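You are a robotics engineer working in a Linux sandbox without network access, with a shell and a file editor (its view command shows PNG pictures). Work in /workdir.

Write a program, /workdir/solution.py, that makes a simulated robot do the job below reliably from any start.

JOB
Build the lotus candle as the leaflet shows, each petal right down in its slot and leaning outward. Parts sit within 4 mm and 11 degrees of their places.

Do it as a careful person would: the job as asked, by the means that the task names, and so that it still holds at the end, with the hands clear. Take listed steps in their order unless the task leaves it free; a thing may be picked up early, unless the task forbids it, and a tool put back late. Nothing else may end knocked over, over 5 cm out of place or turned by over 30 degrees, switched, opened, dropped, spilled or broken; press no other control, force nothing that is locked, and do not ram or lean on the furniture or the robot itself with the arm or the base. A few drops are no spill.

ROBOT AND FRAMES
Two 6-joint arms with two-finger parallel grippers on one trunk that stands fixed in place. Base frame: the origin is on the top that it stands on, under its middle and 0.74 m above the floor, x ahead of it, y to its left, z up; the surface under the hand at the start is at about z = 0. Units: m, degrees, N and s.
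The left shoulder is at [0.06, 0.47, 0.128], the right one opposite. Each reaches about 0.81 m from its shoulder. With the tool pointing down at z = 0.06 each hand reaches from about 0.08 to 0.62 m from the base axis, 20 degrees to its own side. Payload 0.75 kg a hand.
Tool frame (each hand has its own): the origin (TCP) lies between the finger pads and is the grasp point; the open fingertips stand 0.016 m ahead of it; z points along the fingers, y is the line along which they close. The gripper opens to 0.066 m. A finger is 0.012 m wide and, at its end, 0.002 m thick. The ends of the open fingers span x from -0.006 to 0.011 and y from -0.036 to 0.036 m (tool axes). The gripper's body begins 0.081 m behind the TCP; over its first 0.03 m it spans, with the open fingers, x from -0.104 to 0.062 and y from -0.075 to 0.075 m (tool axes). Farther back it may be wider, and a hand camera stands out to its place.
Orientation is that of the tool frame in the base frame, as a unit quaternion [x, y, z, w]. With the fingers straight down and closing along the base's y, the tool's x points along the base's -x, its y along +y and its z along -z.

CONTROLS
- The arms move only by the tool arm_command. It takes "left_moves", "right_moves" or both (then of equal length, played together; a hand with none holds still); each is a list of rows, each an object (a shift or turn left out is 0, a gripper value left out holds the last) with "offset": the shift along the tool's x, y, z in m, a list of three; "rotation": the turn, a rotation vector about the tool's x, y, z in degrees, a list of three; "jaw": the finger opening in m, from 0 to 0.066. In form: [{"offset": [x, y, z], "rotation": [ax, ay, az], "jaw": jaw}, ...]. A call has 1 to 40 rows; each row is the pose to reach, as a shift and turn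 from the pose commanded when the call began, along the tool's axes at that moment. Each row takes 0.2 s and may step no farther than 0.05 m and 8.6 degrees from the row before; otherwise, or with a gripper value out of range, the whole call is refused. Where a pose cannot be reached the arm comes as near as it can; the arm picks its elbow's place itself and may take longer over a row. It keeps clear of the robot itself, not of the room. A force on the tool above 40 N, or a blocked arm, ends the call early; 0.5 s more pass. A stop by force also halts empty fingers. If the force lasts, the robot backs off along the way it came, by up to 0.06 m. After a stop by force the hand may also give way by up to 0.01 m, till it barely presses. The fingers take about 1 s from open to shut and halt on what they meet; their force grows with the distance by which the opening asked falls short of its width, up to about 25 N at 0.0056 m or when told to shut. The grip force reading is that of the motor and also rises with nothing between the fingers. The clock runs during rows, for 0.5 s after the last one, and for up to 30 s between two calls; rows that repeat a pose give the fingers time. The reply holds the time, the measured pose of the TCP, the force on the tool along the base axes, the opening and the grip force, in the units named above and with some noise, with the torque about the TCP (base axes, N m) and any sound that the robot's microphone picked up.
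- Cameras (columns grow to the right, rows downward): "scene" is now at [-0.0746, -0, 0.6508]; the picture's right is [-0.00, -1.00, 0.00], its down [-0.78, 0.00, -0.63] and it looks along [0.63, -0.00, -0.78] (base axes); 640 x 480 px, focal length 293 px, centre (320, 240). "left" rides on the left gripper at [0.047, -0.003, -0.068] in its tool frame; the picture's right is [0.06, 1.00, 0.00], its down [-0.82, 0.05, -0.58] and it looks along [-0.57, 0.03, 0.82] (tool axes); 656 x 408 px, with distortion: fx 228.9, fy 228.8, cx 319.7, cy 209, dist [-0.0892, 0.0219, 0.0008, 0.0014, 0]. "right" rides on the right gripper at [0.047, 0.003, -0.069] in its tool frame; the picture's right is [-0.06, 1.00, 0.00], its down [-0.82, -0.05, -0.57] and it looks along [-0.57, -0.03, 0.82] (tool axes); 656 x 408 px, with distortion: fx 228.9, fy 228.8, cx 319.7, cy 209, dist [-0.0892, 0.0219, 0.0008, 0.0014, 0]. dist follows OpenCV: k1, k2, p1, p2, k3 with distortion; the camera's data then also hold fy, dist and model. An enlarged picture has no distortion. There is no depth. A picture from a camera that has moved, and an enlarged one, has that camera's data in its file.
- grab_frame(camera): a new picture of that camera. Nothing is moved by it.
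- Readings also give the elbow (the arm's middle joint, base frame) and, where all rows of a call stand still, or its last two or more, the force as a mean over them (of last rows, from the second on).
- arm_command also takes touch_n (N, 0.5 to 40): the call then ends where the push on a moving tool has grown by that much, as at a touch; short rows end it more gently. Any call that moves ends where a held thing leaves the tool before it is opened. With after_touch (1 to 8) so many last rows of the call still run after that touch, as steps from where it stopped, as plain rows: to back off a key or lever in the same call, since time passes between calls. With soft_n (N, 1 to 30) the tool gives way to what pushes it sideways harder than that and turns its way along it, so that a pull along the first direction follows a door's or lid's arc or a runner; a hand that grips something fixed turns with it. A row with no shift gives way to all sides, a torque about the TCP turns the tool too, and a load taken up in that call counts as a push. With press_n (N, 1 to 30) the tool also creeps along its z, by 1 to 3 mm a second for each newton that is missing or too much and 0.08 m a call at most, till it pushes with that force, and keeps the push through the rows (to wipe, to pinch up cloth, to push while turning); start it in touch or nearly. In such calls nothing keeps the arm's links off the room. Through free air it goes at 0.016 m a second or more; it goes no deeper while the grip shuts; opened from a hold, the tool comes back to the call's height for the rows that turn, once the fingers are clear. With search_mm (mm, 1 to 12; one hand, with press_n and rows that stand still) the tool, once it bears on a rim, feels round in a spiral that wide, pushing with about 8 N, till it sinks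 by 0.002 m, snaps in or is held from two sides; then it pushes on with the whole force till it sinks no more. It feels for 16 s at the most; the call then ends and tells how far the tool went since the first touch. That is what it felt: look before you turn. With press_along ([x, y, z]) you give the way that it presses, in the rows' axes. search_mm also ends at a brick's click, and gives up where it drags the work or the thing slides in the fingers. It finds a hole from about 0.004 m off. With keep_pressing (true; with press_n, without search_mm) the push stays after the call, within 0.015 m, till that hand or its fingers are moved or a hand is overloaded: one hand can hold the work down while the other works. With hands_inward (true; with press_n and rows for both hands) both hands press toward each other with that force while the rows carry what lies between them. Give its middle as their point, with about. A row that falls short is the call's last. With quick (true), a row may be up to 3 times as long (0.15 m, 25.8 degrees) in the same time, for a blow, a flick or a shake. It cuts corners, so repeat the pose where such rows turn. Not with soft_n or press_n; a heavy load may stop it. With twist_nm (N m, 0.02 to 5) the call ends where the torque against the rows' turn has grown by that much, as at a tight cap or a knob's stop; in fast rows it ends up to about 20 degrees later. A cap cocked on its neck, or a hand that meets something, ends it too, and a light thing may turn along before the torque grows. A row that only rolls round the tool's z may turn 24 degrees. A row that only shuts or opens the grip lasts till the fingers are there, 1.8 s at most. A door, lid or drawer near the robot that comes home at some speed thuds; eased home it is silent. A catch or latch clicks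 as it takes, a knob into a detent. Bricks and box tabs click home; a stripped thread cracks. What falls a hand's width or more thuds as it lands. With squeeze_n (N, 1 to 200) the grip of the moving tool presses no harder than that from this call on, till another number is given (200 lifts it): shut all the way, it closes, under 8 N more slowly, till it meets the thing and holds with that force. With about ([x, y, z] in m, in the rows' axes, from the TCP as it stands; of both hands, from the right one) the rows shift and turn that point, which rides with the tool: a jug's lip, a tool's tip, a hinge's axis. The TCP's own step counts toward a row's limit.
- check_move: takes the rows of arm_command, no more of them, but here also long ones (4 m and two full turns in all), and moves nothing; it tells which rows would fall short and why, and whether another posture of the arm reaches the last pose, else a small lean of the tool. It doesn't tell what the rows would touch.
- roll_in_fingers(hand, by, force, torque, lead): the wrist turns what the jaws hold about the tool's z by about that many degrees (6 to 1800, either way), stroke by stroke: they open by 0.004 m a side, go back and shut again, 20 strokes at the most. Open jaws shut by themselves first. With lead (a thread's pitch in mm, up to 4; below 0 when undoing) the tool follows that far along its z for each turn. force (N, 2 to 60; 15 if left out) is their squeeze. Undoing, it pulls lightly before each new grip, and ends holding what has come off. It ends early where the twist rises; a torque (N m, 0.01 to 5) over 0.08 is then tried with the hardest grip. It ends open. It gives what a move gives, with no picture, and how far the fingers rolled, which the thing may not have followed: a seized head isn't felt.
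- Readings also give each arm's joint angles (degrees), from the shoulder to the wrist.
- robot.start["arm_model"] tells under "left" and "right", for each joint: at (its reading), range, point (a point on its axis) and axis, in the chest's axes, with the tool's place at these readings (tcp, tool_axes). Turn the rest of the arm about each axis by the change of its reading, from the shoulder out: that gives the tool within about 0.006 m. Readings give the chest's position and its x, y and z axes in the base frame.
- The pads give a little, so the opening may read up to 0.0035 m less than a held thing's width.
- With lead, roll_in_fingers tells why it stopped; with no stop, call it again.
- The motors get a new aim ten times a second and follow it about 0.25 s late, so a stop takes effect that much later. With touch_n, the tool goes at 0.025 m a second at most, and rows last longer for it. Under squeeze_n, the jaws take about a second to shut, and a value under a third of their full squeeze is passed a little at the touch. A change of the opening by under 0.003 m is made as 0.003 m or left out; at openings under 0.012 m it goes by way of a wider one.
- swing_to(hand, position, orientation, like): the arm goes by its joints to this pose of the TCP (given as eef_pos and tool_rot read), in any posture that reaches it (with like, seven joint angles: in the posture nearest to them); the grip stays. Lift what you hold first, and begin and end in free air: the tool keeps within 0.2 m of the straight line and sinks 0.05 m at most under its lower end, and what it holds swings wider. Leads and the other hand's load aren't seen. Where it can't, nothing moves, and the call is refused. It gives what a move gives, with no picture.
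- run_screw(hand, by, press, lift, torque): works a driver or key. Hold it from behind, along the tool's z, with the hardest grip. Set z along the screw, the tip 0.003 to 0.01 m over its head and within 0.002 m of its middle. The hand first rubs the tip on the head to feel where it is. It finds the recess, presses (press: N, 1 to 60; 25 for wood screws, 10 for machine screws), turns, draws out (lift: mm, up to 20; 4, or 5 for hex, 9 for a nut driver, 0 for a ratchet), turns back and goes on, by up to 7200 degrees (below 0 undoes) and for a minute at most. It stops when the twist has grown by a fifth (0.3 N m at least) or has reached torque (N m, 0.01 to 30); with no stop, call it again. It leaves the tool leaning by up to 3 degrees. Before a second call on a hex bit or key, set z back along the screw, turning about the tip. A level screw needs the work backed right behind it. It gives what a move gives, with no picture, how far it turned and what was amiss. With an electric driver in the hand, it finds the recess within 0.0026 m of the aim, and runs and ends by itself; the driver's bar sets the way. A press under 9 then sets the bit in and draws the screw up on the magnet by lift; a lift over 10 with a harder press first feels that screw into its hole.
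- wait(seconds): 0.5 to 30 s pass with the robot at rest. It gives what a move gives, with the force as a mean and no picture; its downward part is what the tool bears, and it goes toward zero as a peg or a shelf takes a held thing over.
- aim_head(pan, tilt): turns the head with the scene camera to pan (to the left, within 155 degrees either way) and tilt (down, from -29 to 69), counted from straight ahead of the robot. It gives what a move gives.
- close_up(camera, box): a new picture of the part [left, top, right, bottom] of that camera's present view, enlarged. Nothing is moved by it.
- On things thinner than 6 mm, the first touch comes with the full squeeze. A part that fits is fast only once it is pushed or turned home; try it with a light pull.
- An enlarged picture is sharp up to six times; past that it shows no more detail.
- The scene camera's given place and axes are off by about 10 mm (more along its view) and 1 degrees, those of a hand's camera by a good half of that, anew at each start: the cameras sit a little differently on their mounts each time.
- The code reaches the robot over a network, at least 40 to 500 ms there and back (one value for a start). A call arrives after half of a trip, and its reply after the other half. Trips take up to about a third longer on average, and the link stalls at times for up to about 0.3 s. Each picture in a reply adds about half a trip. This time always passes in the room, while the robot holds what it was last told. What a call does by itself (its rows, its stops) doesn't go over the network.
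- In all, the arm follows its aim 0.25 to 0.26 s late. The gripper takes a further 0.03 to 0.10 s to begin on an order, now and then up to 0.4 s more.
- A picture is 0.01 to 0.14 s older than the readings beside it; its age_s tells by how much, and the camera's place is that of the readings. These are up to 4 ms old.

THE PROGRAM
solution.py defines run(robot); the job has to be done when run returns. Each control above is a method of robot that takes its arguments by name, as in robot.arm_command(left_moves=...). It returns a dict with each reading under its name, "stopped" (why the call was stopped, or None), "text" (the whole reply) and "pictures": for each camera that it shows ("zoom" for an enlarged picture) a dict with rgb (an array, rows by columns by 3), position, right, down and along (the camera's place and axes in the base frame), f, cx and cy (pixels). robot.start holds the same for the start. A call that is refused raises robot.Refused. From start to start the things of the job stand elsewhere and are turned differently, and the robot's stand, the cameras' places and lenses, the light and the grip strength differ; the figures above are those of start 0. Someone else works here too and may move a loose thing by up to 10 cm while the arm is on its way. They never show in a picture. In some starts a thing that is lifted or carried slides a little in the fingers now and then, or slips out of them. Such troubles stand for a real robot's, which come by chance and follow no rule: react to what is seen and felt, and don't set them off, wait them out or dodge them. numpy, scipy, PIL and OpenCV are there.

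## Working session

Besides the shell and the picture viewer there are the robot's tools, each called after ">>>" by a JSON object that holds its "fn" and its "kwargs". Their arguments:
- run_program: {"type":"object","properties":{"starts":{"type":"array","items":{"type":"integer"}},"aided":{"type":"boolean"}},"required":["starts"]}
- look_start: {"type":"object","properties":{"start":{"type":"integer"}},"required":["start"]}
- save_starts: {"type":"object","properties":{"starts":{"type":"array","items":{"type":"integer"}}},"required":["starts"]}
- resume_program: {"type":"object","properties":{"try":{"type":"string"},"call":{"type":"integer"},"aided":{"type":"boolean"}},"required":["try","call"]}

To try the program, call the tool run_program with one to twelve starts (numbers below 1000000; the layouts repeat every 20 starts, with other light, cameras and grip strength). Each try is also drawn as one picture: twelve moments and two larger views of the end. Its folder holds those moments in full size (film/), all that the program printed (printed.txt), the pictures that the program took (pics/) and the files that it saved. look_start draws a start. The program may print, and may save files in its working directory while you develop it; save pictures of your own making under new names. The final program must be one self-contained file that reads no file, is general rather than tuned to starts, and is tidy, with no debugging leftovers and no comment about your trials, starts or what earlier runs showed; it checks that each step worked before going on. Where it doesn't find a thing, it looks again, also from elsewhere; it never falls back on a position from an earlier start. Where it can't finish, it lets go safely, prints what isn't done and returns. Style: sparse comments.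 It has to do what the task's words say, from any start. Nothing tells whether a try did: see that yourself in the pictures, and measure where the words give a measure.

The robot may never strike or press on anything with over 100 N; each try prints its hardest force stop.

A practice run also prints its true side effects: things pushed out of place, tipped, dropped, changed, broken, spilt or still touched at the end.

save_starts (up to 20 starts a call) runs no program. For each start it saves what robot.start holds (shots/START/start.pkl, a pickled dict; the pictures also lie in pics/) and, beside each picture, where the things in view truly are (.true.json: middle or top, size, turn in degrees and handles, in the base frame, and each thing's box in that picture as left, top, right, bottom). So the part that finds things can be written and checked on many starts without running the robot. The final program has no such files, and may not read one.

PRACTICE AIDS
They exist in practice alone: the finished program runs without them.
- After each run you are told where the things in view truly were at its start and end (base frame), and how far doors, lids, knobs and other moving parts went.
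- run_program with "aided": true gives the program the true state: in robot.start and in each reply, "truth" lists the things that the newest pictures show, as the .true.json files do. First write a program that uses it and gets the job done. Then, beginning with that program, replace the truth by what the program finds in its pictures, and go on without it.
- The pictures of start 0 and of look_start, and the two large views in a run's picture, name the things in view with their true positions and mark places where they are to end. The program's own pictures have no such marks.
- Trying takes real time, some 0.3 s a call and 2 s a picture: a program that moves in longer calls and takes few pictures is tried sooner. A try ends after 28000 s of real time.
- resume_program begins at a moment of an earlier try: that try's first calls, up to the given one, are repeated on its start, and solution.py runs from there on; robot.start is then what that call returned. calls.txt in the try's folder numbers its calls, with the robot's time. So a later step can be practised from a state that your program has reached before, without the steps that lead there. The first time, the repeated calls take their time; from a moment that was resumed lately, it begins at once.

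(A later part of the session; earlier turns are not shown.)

```bash
cd /workdir && cat src/job.py
```

```text
# ---------------------------------------------------------------- the job

STEPS = [[("blue", i) for i in (0, 2, 4, 6)], [("blue", i) for i in (1, 3, 5, 7)],
         [("pink", i) for i in (1, 3, 5)], [("pink", i) for i in (0, 2, 4)],
         [("white", i) for i in range(4)], [("wax", 0)]]
CLOSE = [4, 3, 2, 1, 0.6, 0.4]


class Job:
    def __init__(self, robot):
        self.link = Link(robot)
        self.arms = [Arm(self.link, side) for side in ("left", "right")]
        self.room = Room([arm.kin.shoulder * [1, 1, 0] for arm in self.arms])
        self.eyes = Eyes(self.link, self.room)
        self.held = None
        self.busy = None
        self.surveyed = None
        self.followed = False
        self.stalls = 0

    # ---- moving about

    def router(self, arm, share=1.0):
        held = self.held if self.held and self.held.arm is arm else None
        points = [HAND_POINTS, finger_points(arm.opening), finger_points(arm.opening if held else JAW_OPEN - 0.012)]
        if held:
            points.append(apply(inv(held.grip.pose), held.part.shape.cloud))
        margin = 32 * MM if self.room.clutter else 15 * MM
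        return Router(arm, self.room.heights(held and held.part), np.vstack(points), share * margin)

    def travel(self, arm, goal, jaw=None, descend=True):
        """Crosses over to above the goal and, unless told not to, goes down to it."""
        if self.busy not in (None, arm):
            self.park()
        self.busy = arm
        way = next(filter(None, (self.router(arm, share).way(goal) for share in (1.0, 0.6, 0.2))), None)
        if way is None:
            raise Trouble(f"no free way for the {arm.side} arm")
        arm.follow((way[:1], 0.7), *[([q], 1.0) for q in way[1:]], *[([goal], 0.6)] * descend, jaw=jaw)

    def park(self):
        if self.busy:
            self.travel(self.busy, PARK)
            self.busy.swing(PARK)
            self.busy = None

    def plan(self, method, *arguments):
        """The plan with full margins, or the lenient one where that is much better."""
        plans = [method(Planner(self.room, self.arms), *arguments)]
        if plans[0] is None or plans[0].cost > AIMLESS:
            plans.append(method(Planner(self.room, self.arms, lenient=True), *arguments))
        return min(filter(None, plans), key=lambda plan: plan.cost, default=None)

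    def reach(self, arm, tool):
        q = arm.solve(tool, 0.3 * DEG)
        if q is None:
            raise Trouble(f"out of the {arm.side} arm's reach")
        return q

    # ---- getting ready

    def calibrate(self):
        """Learns how the arms and cameras truly sit; tells whether the base stayed put meanwhile."""
        room, eyes = self.room, self.eyes
        scene, seen = eyes.sight_base()
        eyes.anchor(scene, seen, levelled(seen))
        room.leaflet = find_leaflet(scene, room.base)
        calibration, before = Calibration(self.arms, room.base), room.base
        for arm in self.arms:
            options = self.router(arm, 1.1).viewpoints(room.base[:3, 3] + [0, 0, 0.04], (0.165, 0.2, 0.24), 55 * DEG)
            postures = most_different([q for q, _ in options], 14)
            for q in sorted(postures[:8], key=lambda q: q[5]) + postures[8:]:
                if calibration.count(arm) < 8 and self.router(arm, 0.6).way(q):
                    self.travel(arm, q)
                    self.sight_for(calibration, arm)
            self.park()
        scene, seen = eyes.sight_base()
        seen = max((seen @ rz(angle) for angle in (0, math.pi)), key=lambda T: T[:2, 0] @ before[:2, 0])
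        stayed = norm(seen[:2, 3] - before[:2, 3]) < 2.5 * MM and abs(wrap(heading(seen) - heading(before))) < DEG
        if not stayed or min(map(calibration.count, self.arms)) < 5 or np.median(calibration.misfits()) > 4:
            return False
        eyes.anchor(scene, seen, calibration.base)
        room.leaflet = find_leaflet(scene, room.base)
        return True

    def sight_for(self, calibration, arm):
        known, model = calibration.count(arm), self.eyes.model
        view = self.eyes.hand(arm, calibration.base[:3, 3] + [0, 0, 0.03], 0.125 if known < 3 else 0.1)
        if not known:
            view.cast = rough_cast(view.rgb)
        fit = fit_base(model, view, calibration.base, *(((-8, -4, 0, 4, 8), 35) if known < 3 else ((-2, 0, 2), 12)))
        if fit.score > 0.5:
            arm.cast = (arm.cast * known + model.colour_cast(view, fit.pose)) / (known + 1)
            calibration.add(arm, view, fit)

    # ---- looking at loose parts

    def outlooks(self, point, distances, without):
        """An arm that can look at the point, and its postures with their lines of sight and how hidden the point is."""
        fixtures = self.room.fixtures()
        others = np.vstack([point] + [apply(part.pose, part.shape.cloud) for part in self.room.parts if part is not without])

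        def hidden(ray):
            along = (point - others) @ ray
            return np.sum((along > 5 * MM) & (np.linalg.norm(np.cross(point - others, ray), axis=1) < 15 * MM)) / 100

        for arm in sorted(self.arms, key=lambda arm: norm(point - arm.kin.shoulder) - 0.15 * (arm is self.busy)):
            for far in distances:
                free = [(q, ray, hidden(ray)) for q, ray in self.router(arm).viewpoints(point, [far], 48 * DEG)
                        if fixtures.clearance(point - np.outer(np.linspace(0.02, far, 40), ray)) > 0]
                if len(free) > 3:
                    return arm, free
        return None, []

    def examine(self, part):
        """Finds from two sides how a loose part lies."""
        room, point = self.room, part.middle
        arm, options = self.outlooks(point, (0.15, 0.19, 0.24, 0.3), part)
        missed = self.eyes.missed(part)
        options = options[missed % 3::3] if missed and len(options) > 8 else options
        views, rays = [], []
        for _ in range(2 if options else 0):
            def awkward(option):
                apart = min([math.acos(min(1.0, option[1] @ ray)) for ray in rays], default=0.0)
                wanted = abs(apart - 45 * DEG) if rays else abs(math.acos(-option[1][2]) - (15 + 10 * missed) * DEG)
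                return wanted + 0.12 * np.abs(option[0] - arm.q).max() + 0.7 * option[2]

            q, ray, _ = min(options, key=awkward)
            self.travel(arm, q, jaw=JAW_OPEN)
            views.append(self.eyes.hand(arm, point, 0.06))
            rays.append(ray)
        room.parts.remove(part)
        found = views and self.eyes.identify(views, part.shape, point)
        if not found:
            self.eyes.phantoms.append(part)
            raise Trouble(f"no {NAMES[part.shape.kind]} where one was seen")
        found.failures = part.failures
        self.eyes.adopt(found)

    def search(self, shape):
        """Looks with the hands for a part that the head camera does not see: in the flower, then all over the table."""
        room, centre = self.room, self.room.base[:3, 3] + [0, 0, 0.04]
        edges = [] if room.leaflet is None else list(apply(room.leaflet, [[0.06, 0.25, 0.02], [0.06, -0.25, 0.02]]))
        grid = [np.array([x, y, 0.03]) for x in (0.12, 0.3, 0.48) for y in (-0.5, -0.3, -0.1, 0.1, 0.3, 0.5)]
        sights = [(centre + 0.08 * way, 0.09, -way) for way in circle(6)]
        sights += [(point, 0.15, np.zeros(3)) for point in edges + sorted(grid, key=lambda p: (p[1] < 0, norm(p - centre)))]
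        for point, radius, slant in [(centre, 0.12, np.zeros(3))] + sights:
            arm, options = self.outlooks(point, (0.22, 0.28), None)
            if options:
                q = min(options, key=lambda option: option[1] @ ([0, 0, 1] - slant) + 0.03 * np.abs(option[0] - arm.q).max())[0]
                self.travel(arm, q, jaw=JAW_OPEN)
                for part, score in Finder(self.eyes.hand(arm, point, radius), shape, room, room.parts).parts():
                    if score > 0.45 and self.eyes.believes(part, score):
                        room.parts.append(part)
                        return True
        return False

    # ---- picking up

    def fetch(self, hop):
        arm, part, grip, room = hop.arm, hop.part, hop.grip, self.room
        part.pose = hop.source
        tool = part.pose @ grip.pose
        postures = [self.reach(arm, T) for T in (tool @ shift(z=-STANDOFF), tool)]
        if min(leeway(arm, q, grip.opening) for q in postures) < DOUBT:
            self.travel(arm, postures[0], jaw=grip.opening, descend=False)
            if arm.would_fall_short(postures):
                room.vain.append(tool)
                return
        part.failures += 1
        self.travel(arm, postures[0], jaw=grip.opening)
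        fit = self.last_look(arm, part)
        if fit.score < max(0.75 - 0.05 * part.failures, 0.5):
            part.racked = part.examined = False
            print(f"The {NAMES[part.shape.kind]} is not as expected; looking again.")
            return
        slip = apply(fit.pose, part.shape.middle) - part.middle
        if norm(slip[:2]) > (6 if part.sunk else 3.5) * MM or gap(part.pose, fit.pose)[1] > 8 * DEG:
            part.pose, part.examined = room.settled(part, fit.pose), True
            return
        planned, tool = tool, fit.pose @ grip.pose
        try:
            self.grasp(hop, fit.pose, tool)
        except Trouble:
            room.vain.append(planned)
            part.racked = part.examined = False
            raise
        if part.sunk:
            self.draw_out()
        else:
            aside = room.out_from_under(apply(fit.pose, part.shape.cloud))
            if aside.any():
                arm.glide(moved(arm.pose, aside + [0, 0, 3 * MM]), 0.15)
            arm.glide(moved(arm.pose, [0, 0, 22 * MM]), 0.2)
            self.see_held()

    def draw_out(self):
        """Draws the gripped petal upright out of its slot, since a canted tab would take the rack along."""
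        arm, part, start = self.held.arm, self.held.part, self.held.arm.pose
        tab = self.held.source @ shift(z=6 * MM)
        upright = shift(*tab[:3, 3]) @ rz(heading(tab)) @ inv(tab) @ start
        loosened = arm.line(moved(upright, [0, 0, MM]))
        part.racked, part.slot = False, None
        arm.follow((loosened, 0.15), (arm.line(moved(upright, [0, 0, 23 * MM]), loosened[-1]), 0.2))
        if foot_hidden(part.shape, self.see_held(), part.pose):
            arm.glide(start, 0.15)
            part.pose = self.held.source
            self.let_go()
            raise Trouble(f"the {NAMES[part.shape.kind]} sticks in its rack")

    def last_look(self, arm, part):
        prior = Prior(part.pose, [5, 5, 2], [1.5, 1.5, 6], shift(*part.middle))
        return self.eyes.fit_part(self.eyes.hand(arm, part.middle, 0.042), part, prior, [6, 5] + CLOSE, part.sunk)

    def grasp(self, hop, source, tool):
        arm, part = hop.arm, hop.part
        near = arm.line(tool @ shift(z=-22 * MM))
        arm.follow((near, 0.4), (arm.line(tool, near[-1]), 0.2))
        arm.settle(tool, (1.5 if part.sunk else 0.8) * MM)
        if hop.grip.spare() < 2.5 * MM:
            arm.glide(moved(tool, [0, 0, -1.5 * MM]), 0.1, learn=False)
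        if gap(arm.pose, tool)[0] < 5 * MM:
            self.held = Hop(hop.cost, arm, part, source, hop.grip.at(inv(source) @ arm.pose), hop.goal)
            arm.set_jaw(0.0, squeeze_n=200)
            if self.held.grips and -7 * MM < arm.opening - hop.grip.width < 3 * MM:
                return
            self.held = None
            arm.set_jaw(hop.grip.opening)
        arm.glide(arm.pose @ shift(z=-STANDOFF), 0.3)
        raise Trouble(f"the grip missed the {NAMES[part.shape.kind]}")

    def see_held(self, wide=True, sunk=False):
        """Finds how the part lies in the fingers, and returns the view."""
        arm, part, grip = self.held.arm, self.held.part, self.held.grip
        if not self.held.grips:
            raise Trouble(f"the {NAMES[part.shape.kind]} has left the fingers")
        part.pose = arm.pose @ inv(grip.pose)
        view = self.eyes.hand(arm, apply(part.pose, part.shape.middle * 0.45), 0.046, holding=grip.width > 20 * MM)
        pivot = arm.pose @ shift(*apply(inv(grip.pose), grip.contacts.mean(0)))
        best = None
        for angle in (0, 18, -18, 36, -36, 60, -60, 90, -90):
            guess = pivot @ ry(angle * DEG) @ inv(pivot) @ part.pose
            wide = wide or best is not None
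            prior = Prior(guess, 3, [6, 14 if wide else 5, 6], pivot)
            fit = self.eyes.fit_part(view, part, prior, [6] * wide + CLOSE, sunk)
            best = fit if best is None or fit.score > best.score + 0.05 else best
            if best.score > 0.58:
                break
        if best.score > 0.4:
            part.pose = best.pose
            self.held.grip = grip.at(inv(best.pose) @ arm.pose)
        return view

    def push(self, part, arm, tool, offset):
        """Pushes a part that no grip fits into the open."""
        self.room.vain.append(tool)
        postures = [self.reach(arm, T) for T in (tool @ shift(z=-STANDOFF), tool)]
        self.travel(arm, postures[0], jaw=FORK, descend=False)
        while arm.would_fall_short(postures + [self.reach(arm, moved(tool, offset))]):
            offset = 0.7 * offset
            if norm(offset) < 0.02:
                return
        self.travel(arm, postures[0])
        fit = self.last_look(arm, part)
        if fit.score > 0.55:
            tool = moved(tool, apply(fit.pose, part.shape.middle) - part.middle)
        part.examined, self.surveyed = False, None
        arm.glide(tool, 0.2)
        arm.settle(tool, MM)
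        arm.glide(moved(tool, offset), 0.12, learn=False)
        arm.glide(moved(tool, offset - 6 * MM * unit(offset)), 0.2)
        arm.glide(moved(arm.pose, [0, 0, STANDOFF]), 0.3)

    def make_room(self, part):
        """Frees a part that no grip fits, by pushing it or taking a neighbour away; tells whether it could."""
        planner = Planner(self.room, self.arms, lenient=True)
        push = planner.push(part)
        part.failures += 1
        if push and part.failures % 4:
            self.push(part, *push)
            return True
        options = []
        for other in (other for other in self.room.parts if other is not part):
            far = np.linalg.norm(apply(other.pose, other.shape.cloud) - part.middle - [0, 0, 0.02], axis=1).min()
            slots = [other.slot] if other.slot else self.room.free_slots(other.shape.kind)[:1]
            hop = planner.detour(other, slots) if far < (0.04 if other.slot else 0.09) else None
            options += [(far + 0.002 * hop.cost + 0.05 * bool(other.slot), hop)] if hop else []
        if options:
            self.fetch(min(options, key=lambda option: option[0])[1])
            part.examined = False
        return bool(options or push)

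    # ---- putting down

    def deliver(self, slots):
        arm, part, grip = self.held.arm, self.held.part, self.held.grip
        planner = Planner(self.room, self.arms, lenient=True)
        slots = [slot for slot in slots if slot[0] == part.shape.kind and not self.room.strays(part)]
        wanted = [self.held.goal] if self.held.goal in slots else slots
        options = [(*planner.seating(arm, grip, slot, part), slot) for slot in slots]
        cost, turned, slot = min(options, key=lambda option: option[0] + DETOUR * (option[2] not in wanted),
                                 default=(NEVER, None, None))
        if cost < NEVER and (slot in wanted or self.held.goal is None) and self.held.tries < 2:
            return self.seat(slot, turned)
        laying = self.plan(Planner.laying, arm, part, grip, wanted or self.room.free_slots(part.shape.kind)[:1])
        if laying:
            return self.lay(laying.pose, laying.rested)
        if cost < NEVER:
            return self.seat(slot, turned)
        self.set_down()

    def seat(self, slot, turned):
        arm, part, room = self.held.arm, self.held.part, self.room
        depth = part.shape.depth

        def tool_at(height, base, nudge=0.0):
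            return room.seat(slot, base) @ shift(0, nudge, depth + height) @ turned @ self.held.grip.pose

        self.travel(arm, self.reach(arm, tool_at(HOVER, room.base)), descend=False)
        planned = self.held.grip
        self.see_held()
        if gap(planned.pose, self.held.grip.pose)[1] > 6 * DEG or gap(planned.pose, self.held.grip.pose)[0] > 5 * MM:
            return
        followed, self.followed = self.followed, False
        if not self.eyes.base_in_place(arm) and not followed:
            return self.follow_base()
        self.held.tries += 1
        hover = self.reach(arm, tool_at(HOVER, room.base))
        arm.follow(([hover], 0.5), (arm.line(tool_at(5 * MM, room.base), hover), 0.25))
        for nudge in (0, 0, 0.9 * MM, -0.9 * MM):
            base = self.line_up(partial(tool_at, nudge=nudge))
            if self.push_home(partial(tool_at, base=base, nudge=nudge), room.seat(slot, base)):
                break
            arm.glide(moved(arm.pose, [0, 0, max(room.seat(slot, base)[2, 3] + depth + 6 * MM - part.pose[2, 3], MM)]), 0.15)
        else:
            arm.glide(moved(arm.pose, [0, 0, HOVER - 6 * MM]), 0.2)
            self.held.goal = None
            raise Trouble(f"the {NAMES[slot[0]]} does not go into its slot")
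        self.let_go()
        part.examined = True
        prior = Prior(part.pose, 2, 4)
        fit = self.eyes.fit_part(self.eyes.hand(arm, part.middle, 0.042), part, prior, CLOSE[1:], sunk=True)
        part.pose = room.base @ inv(base) @ fit.pose
        if fit.score > 0.4 and room.sits(part.pose, room.seat(slot), 2 * MM):
            part.slot, part.failures, self.stalls = slot, 0, 0
            print(f"The {NAMES[slot[0]]} is seated ({len(room.seated)} of {sum(NEEDED.values())}).")
        else:
            part.examined = False

    def line_up(self, tool_at):
        """Brings the part's foot right over the slot; returns the base as the hand sees it."""
        arm, part, base = self.held.arm, self.held.part, self.room.base
        for _ in range(4):
            fit = self.eyes.fit_slots(self.see_held(wide=False))
            if fit.count > 15 and fit.score < 0.25:
                raise Trouble("the slot is not in sight")
            if fit.count > 15 and fit.score > 0.4:
                base = fit.pose
            goal = tool_at(3 * MM, base)
            miss = apply(goal @ inv(self.held.grip.pose), np.zeros(3)) - part.pose[:3, 3]
            if norm(miss[:2]) < 0.55 * MM and gap(goal, arm.pose)[1] < 2 * DEG:
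                break
            arm.glide(goal, 0.2)
            arm.settle(goal, 0.5 * MM, (1, 1, 0.2))
            if norm(miss[:2]) < 2 * MM and norm((arm.pose - goal)[:2, 3]) < 0.5 * MM:
                break
        return base

    def push_home(self, tool_at, seat):
        """Lowers the part into its slot, straightening it if it binds on the way; tells whether it is home."""
        arm, part = self.held.arm, self.held.part
        for beyond in (1.5 * MM, 2.5 * MM, 3.5 * MM):
            arm.glide(tool_at(-part.shape.depth - beyond), 0.08, learn=False)
            self.see_held(wide=False, sunk=True)
            if self.room.sits(part.pose, seat, 1.5 * MM):
                return True
            if part.pose[2, 3] - seat[2, 3] > part.shape.depth - 5 * MM:
                break
        return False

    def follow_base(self):
        print("The base is not where it was; looking for it.")
        arm = self.held.arm
        aside = shift(0.27, 0.8 * arm.kin.shoulder[1], 0.17) @ DOWN
        self.travel(arm, self.reach(arm, aside))
        self.eyes.track_base(self.eyes.scene())
        self.followed = True

    def let_go(self):
        arm, opening = self.held.arm, self.held.grip.opening
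        self.held = None
        arm.set_jaw(opening)
        back = arm.pose @ shift(z=-STANDOFF)
        arm.glide(back if arm.allows(arm.kin.inverse(back, arm.q), 0.0) else arm.pose @ shift(z=-STANDOFF / 2), 0.3)

    def lay(self, pose, rested):
        arm, part, planned = self.held.arm, self.held.part, self.held.grip
        self.travel(arm, self.reach(arm, moved(pose, [0, 0, STANDOFF]) @ planned.pose))
        self.see_held()
        if gap(planned.pose, self.held.grip.pose)[1] > 6 * DEG:
            return
        tool = pose @ planned.pose
        lowest = apply(tool @ inv(self.held.grip.pose), part.shape.corners)[..., 2].min()
        arm.glide(moved(tool, [0, 0, max(0.0, 0.3 * MM - lowest)]), 0.2)
        self.let_go()
        part.pose, part.examined = rested, gap(rested, pose)[1] < 20 * DEG

    def set_down(self):
        """Lowers whatever is held onto a free spot, as it hangs."""
        arm, part, grip = self.held.arm, self.held.part, self.held.grip
        planner = Planner(self.room, self.arms, lenient=True)
        points = np.vstack([apply(inv(grip.pose), part.shape.cloud), finger_points(grip.opening)])
        for spot, yaw in itertools.product(planner.free_spots(part), range(0, 360, 30)):
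            tool = shift(*spot) @ rz(yaw * DEG) @ DOWN
            tool = moved(tool, [0, 0, MM - apply(tool, points)[:, 2].min()])
            if planner.strain(arm, tool, grip, STANDOFF, part) < NEVER:
                self.travel(arm, self.reach(arm, moved(tool, [0, 0, STANDOFF])))
                arm.glide(tool, 0.2)
                self.let_go()
                part.pose, part.examined = moved(part.shape.resting(ry(part.shape.flat[0])), spot), False
                return
        raise Trouble("no free spot on the table")

    # ---- the whole

    def open_slots(self):
        """The free slots of the present step, and those of later steps with the same kind of part."""
        steps = [free for step in STEPS for free in [[slot for slot in step if slot not in self.room.seated]] if free]
        slots = steps[0] if steps else []
        return slots, [slot for step in steps[1:] for slot in step if slot[0] == slots[0][0]]

    def advance(self):
        """Takes the next step; tells whether anything is left to try."""
        slots, later = self.open_slots()
        kind = slots[0][0] if slots else "done"
        if self.held:
            self.deliver(slots)
            return True
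        if self.surveyed != kind:
            self.park()
            self.eyes.survey()
            self.surveyed = kind
            return True
        if not slots:
            return False
        parts = self.room.strays()[:1] or [part for part in self.room.parts if part.shape.kind == kind and not part.slot]
        unsure = [part for part in parts if not (part.racked or part.examined)]
        if unsure:
            self.examine(min(unsure, key=lambda part: norm(part.middle - (self.busy or self.arms[0]).pose[:3, 3])))
            return True
        hop = self.plan(Planner.next_hop, parts, slots, later)
        if hop:
            self.fetch(hop)
            return True
        self.stalls += 1
        if self.stalls > 14:
            return False
        return any(self.make_room(part) for part in parts) or self.search(SHAPES[kind])

    def recover(self):
        """Backs off upward after a stop and makes sure of what the hand holds."""
        arm = self.busy
        if arm:
            router = self.router(arm)
            height = min(apply(arm.pose, router.points)[:, 2].min() + 0.04, CRUISE)
            arm.follow(([router.lifted(arm.q, height)], 0.3), learn=False)
            arm.swing(arm.q)
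        if self.held and not self.held.grips:
            self.room.parts.remove(self.held.part)
            self.held = None

    def build(self):
        for arm in self.arms:
            arm.swing(PARK)
        if not any(self.calibrate() for _ in range(3)):
            raise Trouble("the arms could not be calibrated")
        troubles, shaken = 0, False
        for _ in range(200):
            try:
                if shaken:
                    self.recover()
                    shaken = False
                if not self.advance():
                    return
            except (Trouble, self.link.robot.Refused) as trouble:
                print(f"Trouble: {trouble}")
                troubles, shaken, self.surveyed = troubles + 1, True, None
                if troubles > 15:
                    raise

    def finish(self):
        if self.held:
            self.set_down()
        self.park()


def run(robot):
    job = Job(robot)
    for stage in (job.build, job.finish):
        try:
            stage()
        except (Trouble, robot.Refused) as trouble:
            print(f"Giving up: {trouble}")
    missing = [f"{NAMES[kind]} {index + 1}" for step in STEPS for kind, index in step if (kind, index) not in job.room.seated]
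    print("Not seated: " + ", ".join(missing) if missing else "The lotus candle is built.")
```

```bash
cd /workdir && cat src/eyes.py src/find.py
```

```text
# ---------------------------------------------------------------- taking and reading pictures

FINGER_MASK = stack([(16, -4, 8, 0, 2), (-38, -25, 21, 3.5, 24), (-50, -29, 29, 3.5, 27)])
BALL = unit(np.array([p for p in itertools.product((-1, 0, 1), repeat=3) if any(p)], float))
NAMES = {"blue": "blue petal", "pink": "pink petal", "white": "white petal", "wax": "candle"}
NEEDED = {"blue": 8, "pink": 6, "white": 4, "wax": 1}


@contextmanager
def covering(view, masks):
    """Hides those parts of the view for a while."""
    before = view.covered
    view.covered = before.copy()
    for mask in masks:
        view.covered |= cv2.dilate(mask, disc(3))
    try:
        yield
    finally:
        view.covered = before


def distance_to(view, part):
    return norm(part.middle - view.pose[:3, 3])


class Flower:
    """The base and what is seated in it, as one rigid model."""

    def __init__(self, model, room):
        self.model = model
        self.members = [(part.shape, inv(room.base) @ part.pose) for part in room.seated.values()]

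    def outline(self, view, pose):
        blue = [shape.rim(view, pose @ T)[1:] for shape, T in self.members if shape.kind == "blue"]
        if len(blue) < 4:
            return self.model.outline(view, pose)
        return *(np.vstack(column) for column in zip(*blue)), view.share("blue")

    def match(self, view, pose, reach, fine):
        found = []
        eye = apply(inv(pose), view.pose[:3, 3])
        with covering(view, []):
            for shape, T in sorted(self.members, key=lambda member: norm(apply(member[1], member[0].middle) - eye)):
                with shape.above(shape.depth + MM):
                    found.append(shape.match(view, pose @ T, reach, fine))
                found[-1].points = apply(T, found[-1].points)
                view.covered |= shape.mask(view, pose @ T)
            edges = self.model.match(view, pose, reach, fine)
        for name in ("points", "normals", "weights", "targets"):
            setattr(edges, name, np.concatenate([getattr(one, name) for one in found + [edges]]))
        return edges


class Eyes:
    def __init__(self, link, room):
        self.link, self.room = link, room
        self.model = BaseModel()
        self.head = link.robot.start["pictures"]["scene"]
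        self.correction = np.eye(4)
        self.cast = self.overview = None
        self.phantoms = []

    def zoom(self, camera, box):
        return self.link.call("close_up", camera=camera, box=[int(edge) for edge in box])["pictures"]["zoom"]

    def zoom_on(self, camera, picture, middle, radius):
        size = np.array(picture["rgb"].shape[1::-1])
        half = size * min(max(radius / size[1], 0.085), 0.5)
        corner = np.clip(middle - half, 0, size - 2 * half)
        return self.zoom(camera, np.r_[corner, corner + 2 * half])

    def scene(self):
        """The head camera's whole view, at twice its size."""
        h, w = np.array(self.head["rgb"].shape[:2]) // 2
        tiles = [[self.zoom("scene", [x, y, x + w, y + h]) for x in (0, w)] for y in (0, h)]
        picture = dict(tiles[0][0], rgb=np.vstack([np.hstack([tile["rgb"] for tile in row]) for row in tiles]))
        cast = rough_cast(picture["rgb"]) if self.cast is None else self.cast
        self.overview = View(picture, given_pose(picture) @ self.correction, cast)
        return self.overview

    def scene_at(self, point, radius, arm=None):
        """The head camera's view of what lies within radius of the point, with that arm covered."""
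        scene = self.overview
        ratio = self.head["f"] / scene.f
        picture = self.zoom_on("scene", self.head, scene.project(point) * ratio, radius * scene.scale(point) * ratio)
        view = View(picture, scene.pose, scene.cast)
        if arm:
            joints = [T[:3, 3] + BALL * 45 * MM for T in arm.kin.frames(arm.q)[1:5]]
            hand = apply(arm.pose, np.vstack([HAND_POINTS, finger_points(arm.opening)]))
            for points in (hand, np.vstack(joints[:2]), np.vstack(joints[1:])):
                view.cover(points)
        return view

    def hand(self, arm, point, radius, holding=False):
        """A hand camera's view of what lies within radius of the point, with the fingers covered."""
        whole = self.link.robot.start["pictures"][arm.side]
        local = apply(inv(arm.pose @ arm.mount), point)
        depth = max(local[2], 0.02)
        ideal = local[:2] / depth
        bent = ideal / (1 - whole["dist"][0] * (ideal @ ideal))
        picture = self.zoom_on(arm.side, whole, bent * whole["f"] + [whole["cx"], whole["cy"]], radius / depth * whole["f"])
        view = View(picture, arm.pose @ arm.mount, arm.cast, arm.read)
        for finger in both_sides(FINGER_MASK.reshape(-1, 3), arm.opening):
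            view.cover(apply(arm.pose, finger[finger[:, 0] > 0] if holding else finger))
        if self.room.behind_leaflet(point) * self.room.behind_leaflet(view.pose[:3, 3]) < 0:
            view.cover(apply(self.room.leaflet, LEAFLET.points))
        view.covered = cv2.dilate(view.covered, disc(2))
        return view

    def masks(self, view, parts):
        ahead = inv(view.pose)
        return [part.shape.mask(view, part.pose) for part in parts if apply(ahead, part.middle)[2] > 0.04]

    def in_front(self, view, part):
        """Masks of the other parts that hide this one or would be taken for it."""
        return self.masks(view, [other for other in self.room.parts if other is not part and (
            other.shape is part.shape or distance_to(view, other) < distance_to(view, part))])

    def fit_part(self, view, part, prior, reaches, sunk=False):
        shape = part.shape
        with covering(view, self.in_front(view, part)), shape.above(shape.depth + MM if sunk else -1):
            fit = align(shape, [view], prior.pose, prior, reaches)
            fit.score *= min(1.0, filling(shape, view, fit.pose) / 0.7)
        return fit

    def fit_slots(self, view):
        """The base as a hand camera sees it, by its free slots and its rim."""
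        self.model.filled = set(self.room.seated)
        prior = Prior(self.room.base, [3, 3, 2], 0.5)
        with covering(view, self.masks(view, self.room.parts)):
            return align(self.model, [view], prior.pose, prior, [3, 2, 2, 1, 1, 0.6, 0.6, 0.4, 0.4])

    def fit_flower(self, view, guess, turns, reach):
        self.model.filled = set(self.room.seated)
        flower = Flower(self.model, self.room)
        tries = sorted((slide(flower, view, guess @ rz(angle * DEG), reach) for angle in turns), key=lambda t: -t[1])
        return max((align(flower, [view], pose, Prior(pose, [10, 10, 1], [0.3, 0.3, 5]), [5, 4, 3, 2, 1.5, 1, 0.6])
                    for pose, _ in tries[:3]), key=lambda fit: fit.score)

    def base_in_place(self, arm):
        """Whether that hand's camera, or else the head's, shows the base about where it was."""
        middle = self.room.base[:3, 3] + [0, 0, 0.035]
        for look in (lambda: self.hand(arm, middle, 0.1), lambda: self.scene_at(middle, 0.13, arm)):
            fit = self.fit_flower(look(), self.room.base, [0], 5)
            if fit.score > 0.45 and fit.count > 40:
                far, turned = gap(self.room.base, levelled(fit.pose))
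                if far > 2.5 * MM or turned > 1.5 * DEG:
                    self.room.move_base(levelled(fit.pose))
                return True
        return False

    def identify(self, views, shape, point):
        """The part of that shape near the point, as these hand views show it, or None."""
        room = self.room
        for i, rack in enumerate(room.racks):
            if np.abs(apply(inv(rack), point)[:2]).max() < 0.16:
                with ExitStack() as hiding:
                    for view in views:
                        hiding.enter_context(covering(view, self.masks(view, room.parts)))
                    room.racks[i] = align(RACK, views, rack, level_prior(rack, 2, 0.5), [4, 3, 2, 1.5]).pose
        best, top = None, 0.52
        for finder in [Finder(view, shape, room, room.parts) for view in views]:
            for anchor in sorted(finder.anchors(), key=lambda anchor: norm(anchor - finder.view.project(point)))[:2]:
                part, score = finder.part_at(anchor, views, 0.85) if top < 0.7 else (None, 0.0)
                if score > top:
                    best, top = part, score
        if best and not best.racked and not room.slot_of(best):
            best.pose = room.settled(best, finder.fit(best.pose, False, True, views).pose)
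        if best:
            best.examined = True
        return best

    def sight_base(self):
        """The scene, and the bare base as it shows there; the head turns if it must."""
        for pan in (None, 25, -25):
            if pan is not None:
                self.link.call("aim_head", pan=pan, tilt=50)
            scene = self.scene()
            spot = spot_base(scene)
            if spot is not None:
                close = self.scene_at(spot + [0, 0, 0.03], 0.125)
                fit = fit_base(self.model, close, shift(*spot), range(-90, 90, 6), 20)
                if fit.score > 0.45:
                    scene.cast = self.cast = self.model.colour_cast(close, fit.pose)
                    scene.shares.clear()
                    return scene, fit.pose
        raise Trouble("the base is not in sight")

    def anchor(self, scene, seen, base):
        """Corrects the head camera's pose so that the base, as seen, comes to lie at its true place."""
        corrected = base @ inv(seen) @ scene.pose
        self.correction = self.correction @ inv(scene.pose) @ corrected
        scene.pose, self.room.base = corrected, base

    def track_base(self, scene):
        """Follows the base if it has been moved."""
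        base = self.room.base
        fit = self.fit_flower(self.scene_at(base[:3, 3] + [0, 0, 0.04], 0.13), base, [0], 4)
        if fit.score < 0.5:
            guesses = [self.fit_flower(scene, base, range(-20, 21, 10), 120).pose[:3, 3], spot_base(scene)]
            for spot in (spot for spot in guesses if spot is not None and fit.score < 0.5):
                close = self.scene_at(spot + [0, 0, 0.04], 0.15)
                again = self.fit_flower(close, on_floor(*spot[:2], heading(base)), range(-42, 43, 6), 30)
                fit = max(fit, again, key=lambda one: one.score)
        if fit.score < 0.35:
            raise Trouble("the base is not in sight")
        if norm(fit.pose[:2, 3] - base[:2, 3]) > 1.5 * MM or abs(wrap(heading(fit.pose) - heading(base))) > DEG:
            self.room.move_base(levelled(fit.pose))

    def still_seated(self, view):
        """Frees the slots whose parts do not show in them."""
        for part in list(self.room.seated.values()):
            nearer = [other for other in self.room.parts if distance_to(view, other) < distance_to(view, part)]
            with covering(view, self.masks(view, nearer)):
                inside = outline_points(part.shape, view, part.pose)
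                if view.shows(inside).mean() > 0.25 and filling(part.shape, view, part.pose) < 0.35:
                    self.room.parts.remove(part)

    def missed(self, part):
        """How often such a part has been looked for in vain at its place."""
        return sum(other.shape is part.shape and norm(other.middle - part.middle) < 0.02 for other in self.phantoms)

    def believes(self, part, score):
        return self.missed(part) < (4 if score > 0.6 else 1)

    def adopt(self, part):
        """Adds a part that has been found; one that stands right in a free slot counts as seated."""
        part.slot = self.room.slot_of(part)
        self.room.parts.append(part)

    def survey(self):
        """Finds everything anew; the arms must be out of the way."""
        room, scene = self.room, self.scene()
        self.track_base(scene)
        room.racks = find_racks(scene) or room.racks
        if room.seated:
            self.still_seated(self.scene_at(room.base[:3, 3] + [0, 0, 0.05], 0.13))
        earlier, room.parts = room.parts, list(room.seated.values())
        for kind, shape in SHAPES.items():
            wanted = NEEDED[kind] - sum(slot[0] == kind for slot in room.seated)
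            found = Finder(scene, shape, room, room.seated.values()).parts() if wanted else []
            real = [part for part, score in sorted(found, key=lambda pair: -pair[1]) if self.believes(part, score)]
            unseen = [old for old in earlier if old.shape is shape and old.examined and not old.slot
                      and all(norm(old.middle - part.middle) > 0.02 for part in real)]
            for part in (real + unseen)[:wanted]:
                near = [old for old in earlier if old.shape is shape and norm(old.middle - part.middle) < 0.02]
                part.failures = max([old.failures for old in near], default=0)
                same = [old for old in near if old.examined and not old.slot and gap(old.pose, part.pose)[1] < 15 * DEG
                        and norm((old.middle - part.middle)[:2]) < 6 * MM]
                room.parts.append(same[0] if same else part)
        room.clutter = 0.0


# ---------------------------------------------------------------- finding things in pictures

def patches(mask):
    """The mask's connected patches, largest first."""
    count, labels, stats, _ = cv2.connectedComponentsWithStats(mask.astype(np.uint8))
    for label in 1 + np.argsort(-stats[1:, cv2.CC_STAT_AREA])[:60]:
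        x, y, w, h, _ = stats[label]
        yield np.argwhere(labels[y:y + h, x:x + w] == label)[:, ::-1] + [x, y]


def on_table(point, inside=0.0):
    half_width = 0.6 if point[0] > 0.12 else 0.5
    return -0.14 + inside < point[0] < 0.76 - inside and abs(point[1]) < half_width - inside


def area_of(view, pixels, z):
    point = view.on_level(pixels.mean(0), z)
    return point, len(pixels) / view.scale(point) ** 2


def spot_base(view):
    """Roughly where the green of the base is, or None."""
    green = cv2.morphologyEx((view.share("green") > 0.6).astype(np.uint8), cv2.MORPH_OPEN, disc(1))
    paler = view.rgb[..., 1] > 60
    for pixels in patches(cv2.morphologyEx(green * paler, cv2.MORPH_CLOSE, disc(int(view.f / 50)))):
        point, area = area_of(view, pixels, 0.035)
        if on_table(point) and 0.003 < area < 0.04:
            return point * [1, 1, 0]
    return None


def fit_base(model, view, guess, turns, reach):
    """The best fit of the base, turned from the guess by one of the angles and shifted by up to reach (mm)."""
    tries = sorted((slide(model, view, guess @ rz(angle * DEG), reach) for angle in turns), key=lambda t: -t[1])
    reaches = [r for r in (8, 6, 6, 5, 4, 3, 2, 1.5, 1, 0.6, 0.4) if r <= reach / 2]
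    return max((align(model, [view], pose, Prior(pose, 20, 6), reaches) for pose, _ in tries[:3]), key=lambda f: f.score)


def level_prior(pose, mm, degrees, frame=None):
    return Prior(pose, [mm, mm, 0.3], [0.2, 0.2, degrees], frame)


def find_racks(view):
    racks = []
    wood = cv2.morphologyEx((view.share("wood") > 0.5).astype(np.uint8), cv2.MORPH_OPEN, disc(2))
    for pixels in patches(wood):
        point, area = area_of(view, pixels, RACK_TOP)
        if on_table(point) and 0.008 < area < 0.07:
            plan = view.on_level(pixels, RACK_TOP)[:, :2] / MM
            centre, _, angle = cv2.minAreaRect(plan.astype(np.float32))
            pose = shift(*np.array(centre) * MM) @ rz(angle * DEG)
            fit = align(RACK, [view], pose, level_prior(pose, 30, 15), [20, 14, 10, 6, 4, 2, 1.5])
            if fit.score > 0.35:
                racks.append(fit.pose)
    return racks


def find_leaflet(view, base):
    pose, score = shift(base[0, 3] + 0.22, base[1, 3]), 0.0
    for step, count, reach in [(6, 6, 160), (2, 3, 25), (0.7, 3, 6)]:
        tries = [slide(LEAFLET, view, pose @ rz(i * step * DEG), reach) for i in range(-count, count + 1)]
        pose, score = max(tries, key=lambda t: t[1])
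    return pose if score > 0.12 else None


def outline_points(shape, view, pose):
    corners = view.project(shape.corners, pose)
    zoom = 60 / max(np.ptp(corners, axis=(0, 1)).max(), 1)
    origin = corners.min((0, 1))
    inner = cv2.erode(shape.draw((corners - origin) * zoom + 2, (65, 65)), disc(1))
    return (np.argwhere(inner)[:, ::-1] - 2) / zoom + origin


def filling(shape, view, pose):
    """The share of the silhouette that has the shape's colour."""
    inside = outline_points(shape, view, pose)
    inside = inside[view.shows(inside) & ~view.hides(inside, view.depth(apply(pose, shape.middle)) + 8 * MM)]
    return float(np.mean(view.read(view.share(shape.kind), inside) > 0.4)) if len(inside) > 10 else 0.0


def foot_hidden(shape, view, pose):
    """Whether the rack's wood shows where the lowest part of the shape should."""
    upper = shape.draw(view.project(np.maximum(shape.corners, [-1, -1, 8 * MM]), pose), view.covered.shape)
    foot = cv2.erode(shape.mask(view, pose), disc(2)) > (upper | view.covered)
    return foot.sum() > 30 and view.share("wood")[foot].sum() > 1.5 * view.share(shape.kind)[foot].sum()


class Finder:
    """Explains the patches of one colour in a view by poses of the shape."""

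    cell = 1.5 * MM

    def __init__(self, view, shape, room, known):
        self.view, self.shape, self.room = view, shape, room
        self.floor, self.tops = room.floor(0.0), room.floor(0.0)
        for part in known:
            self.tops.add_points(apply(part.pose, part.shape.skin), 1)
        colour = cv2.morphologyEx((view.share(shape.kind) > 0.5).astype(np.uint8), cv2.MORPH_OPEN, disc(1))
        self.image = colour.astype(np.float32) * 2 - 1
        self.image[view.covered > 0] = 0
        if room.leaflet is not None and room.behind_leaflet(view.pose[:3, 3]) < 0:
            self.image[view.hull(apply(room.leaflet, LEAFLET.points)) > 0] = 0
        for part in (part for part in known if part.shape is shape):
            self.explain(shape, part.pose, 2.5)
        view.learn(known)
        self.image[(view.known < 9) & (self.image < 0)] = -0.2

    def explain(self, shape, pose, rim):
        reach = int(rim * MM * self.view.scale(pose[:3, 3]) + 0.5)
        hidden = cv2.dilate(shape.mask(self.view, pose), disc(min(max(reach, 1), 12))) > 0
        self.image[hidden & (self.image > 0)] = 0

    def anchors(self):
        """The thickest points of the unexplained patches, thickest first."""
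        depth = cv2.distanceTransform((self.image > 0).astype(np.uint8), cv2.DIST_L2, 3)
        for pixels in patches(self.image > 0):
            point, area = area_of(self.view, pixels, 0.02)
            thick = depth[pixels[:, 1], pixels[:, 0]]
            if on_table(point) and 1.5e-4 < area < 0.012 and thick.max() > 2.5 * MM * self.view.scale(point):
                yield pixels[thick.argmax()].astype(float)

    def families(self, anchor):
        """Groups of trial poses, each with whether it stands in a slot and whether it is free to tilt."""
        shape, point = self.shape, self.view.on_level(anchor, 0.03)
        turned = [rz(angle * DEG) for angle in range(0, 360, 15)]
        for rack in self.room.racks if shape.kind in RINGS else []:
            if np.abs(apply(inv(rack), point)[:2]).max() < 0.125:
                stands = [rz(heading(rack) + i * 90 * DEG) @ ry(shape.lean) for i in range(4)]
                yield [shape.resting(T, RACK_FLOOR) for T in stands], True, False
        seats = [self.room.seat(slot) for slot in self.room.free_slots(shape.kind)] if self.room.over_base(point) else []
        if seats:
            yield [shift(z=seat[2, 3]) @ rz(heading(seat)) @ ry(shape.lean) for seat in seats], True, False
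        around = self.floor.at(self.view.on_level(anchor, 0.015) + circle(12) * 0.02)
        levels = sorted({float(around.min()), float(min(around.max(), TIERS[-1][1]))})
        yield [shape.resting(T @ ry(pitch), z) for T in turned for pitch in shape.flat for z in levels], False, False
        tips = [rz(2 * math.pi * i / n) @ rx(angle * DEG) @ rz(-2 * math.pi * i / n)
                for angle, n in ((22, 6), (45, 8), (70, 10)) for i in range(n)]
        for level in [sum(levels) / len(levels)] + [0.03, 0.045, 0.06, 0.01] * self.room.over_base(point):
            yield [shape.resting(T @ tip @ ry(pitch), level)
                   for T in turned[::2] for tip in tips for pitch in shape.flat], False, True

    def best_poses(self, anchor, trials, count):
        view, shape = self.view, self.shape
        step = self.cell * view.scale(view.on_level(anchor, 0.02))
        half, play = 38, 14
        line = np.arange(-half - play, half + play + 1) * step
        grid = anchor + np.stack(np.meshgrid(line, line), -1)
        crop = view.read(self.image, grid) * view.shows(grid)
        ranked = []
        for trial in trials:
            centre = apply(trial, shape.cloud).mean(0)
            pose = moved(trial, view.on_level(anchor, centre[2]) - centre)
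            inside = shape.draw((view.project(shape.corners, pose) - anchor) / step + half, (2 * half + 1,) * 2)
            template = 1.5 * inside.astype(np.float32) - 0.5 * cv2.dilate(inside, disc(2)).astype(np.float32)
            _, score, _, place = cv2.minMaxLoc(cv2.matchTemplate(crop, template, cv2.TM_CCORR))
            goal = view.on_level(anchor + (np.array(place) - play) * step, centre[2])
            ranked.append((score, moved(trial, goal - centre)))
        chosen = []
        for _, pose in sorted(ranked, key=lambda t: -t[0]):
            if len(chosen) < count and all(gap(pose, other)[1] > 28 * DEG for other in chosen):
                chosen.append(pose)
        return chosen

    def fit(self, pose, sunk, free, views):
        shape = self.shape
        frame = shift(*apply(pose, shape.middle))
        prior = Prior(pose, 12, 20, frame) if free else Prior(pose, [12, 12, 1], [1, 1, 15], frame)
        with shape.above(shape.depth + MM if sunk else -1):
            fit = align(shape, views, pose, prior, [8, 6, 4, 3, 2, 1.5, 1, 0.6][0 if free else 2:])
            if len(views) == 2:
                a, b = (align(shape, [view], fit.pose, Prior(fit.pose, 3, 2, frame), [3, 2, 1, 0.6]) for view in views)
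                far, turned = gap(a.pose @ shift(*shape.middle), b.pose @ shift(*shape.middle))
                score = (a.score + b.score) / 2 - max(far / (10 * MM) - 0.4, 0) - max(turned / (20 * DEG) - 0.2, 0)
                if score > fit.score:
                    fit.pose, fit.score = blend(a.pose, b.pose, 0.5), score
        fit.score *= np.mean([filling(shape, view, fit.pose) for view in views]) / (0.85 if sunk else 1)
        return fit

    def rate(self, pose, sunk, free, views):
        """The part fitted from that pose on, and its score, which is lower if it floats or sinks in."""
        fit = self.fit(pose, sunk, free, views)
        points = apply(fit.pose, self.shape.cloud)
        over_floor, over_all = (np.percentile(points[:, 2] - h.at(points), 3) * (not sunk) for h in (self.floor, self.tops))
        score = fit.score - 0.05 * free - 20 * max(-over_floor - 3 * MM, 0) - 5 * max(over_all - 6 * MM, 0)
        return Part(self.shape, fit.pose, sunk and not self.room.over_base(fit.pose[:3, 3])), score

    def part_at(self, anchor, views, enough):
        """The part that fits best there, and its score."""
        found = [(None, 0.0)]
        for trials, sunk, free in self.families(anchor):
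            poses = self.best_poses(anchor, trials, 1 if sunk else 6 if free else 3)
            found += [self.rate(pose, sunk, free, views) for pose in poses]
            found.sort(key=lambda pair: -pair[1])
            if found[0][1] > enough:
                return found[0]
        found += [self.rate(part.pose @ flip, False, True, views)
                  for part, _ in found[:2] if part for flip in self.shape.flips]
        return max(found, key=lambda pair: pair[1])

    def parts(self):
        found = []
        for _ in range(24):
            anchor = next(self.anchors(), None)
            if anchor is None:
                break
            part, score = self.part_at(anchor, [self.view], 0.72)
            if score > 0.3:
                found.append((part, score))
                self.explain(part.shape, part.pose, 3)
            reach = int(14 * MM * self.view.scale(self.view.on_level(anchor, 0.02)))
            cv2.circle(self.image, tuple(anchor.astype(int)), reach, 0.0, -1)
        return found
```

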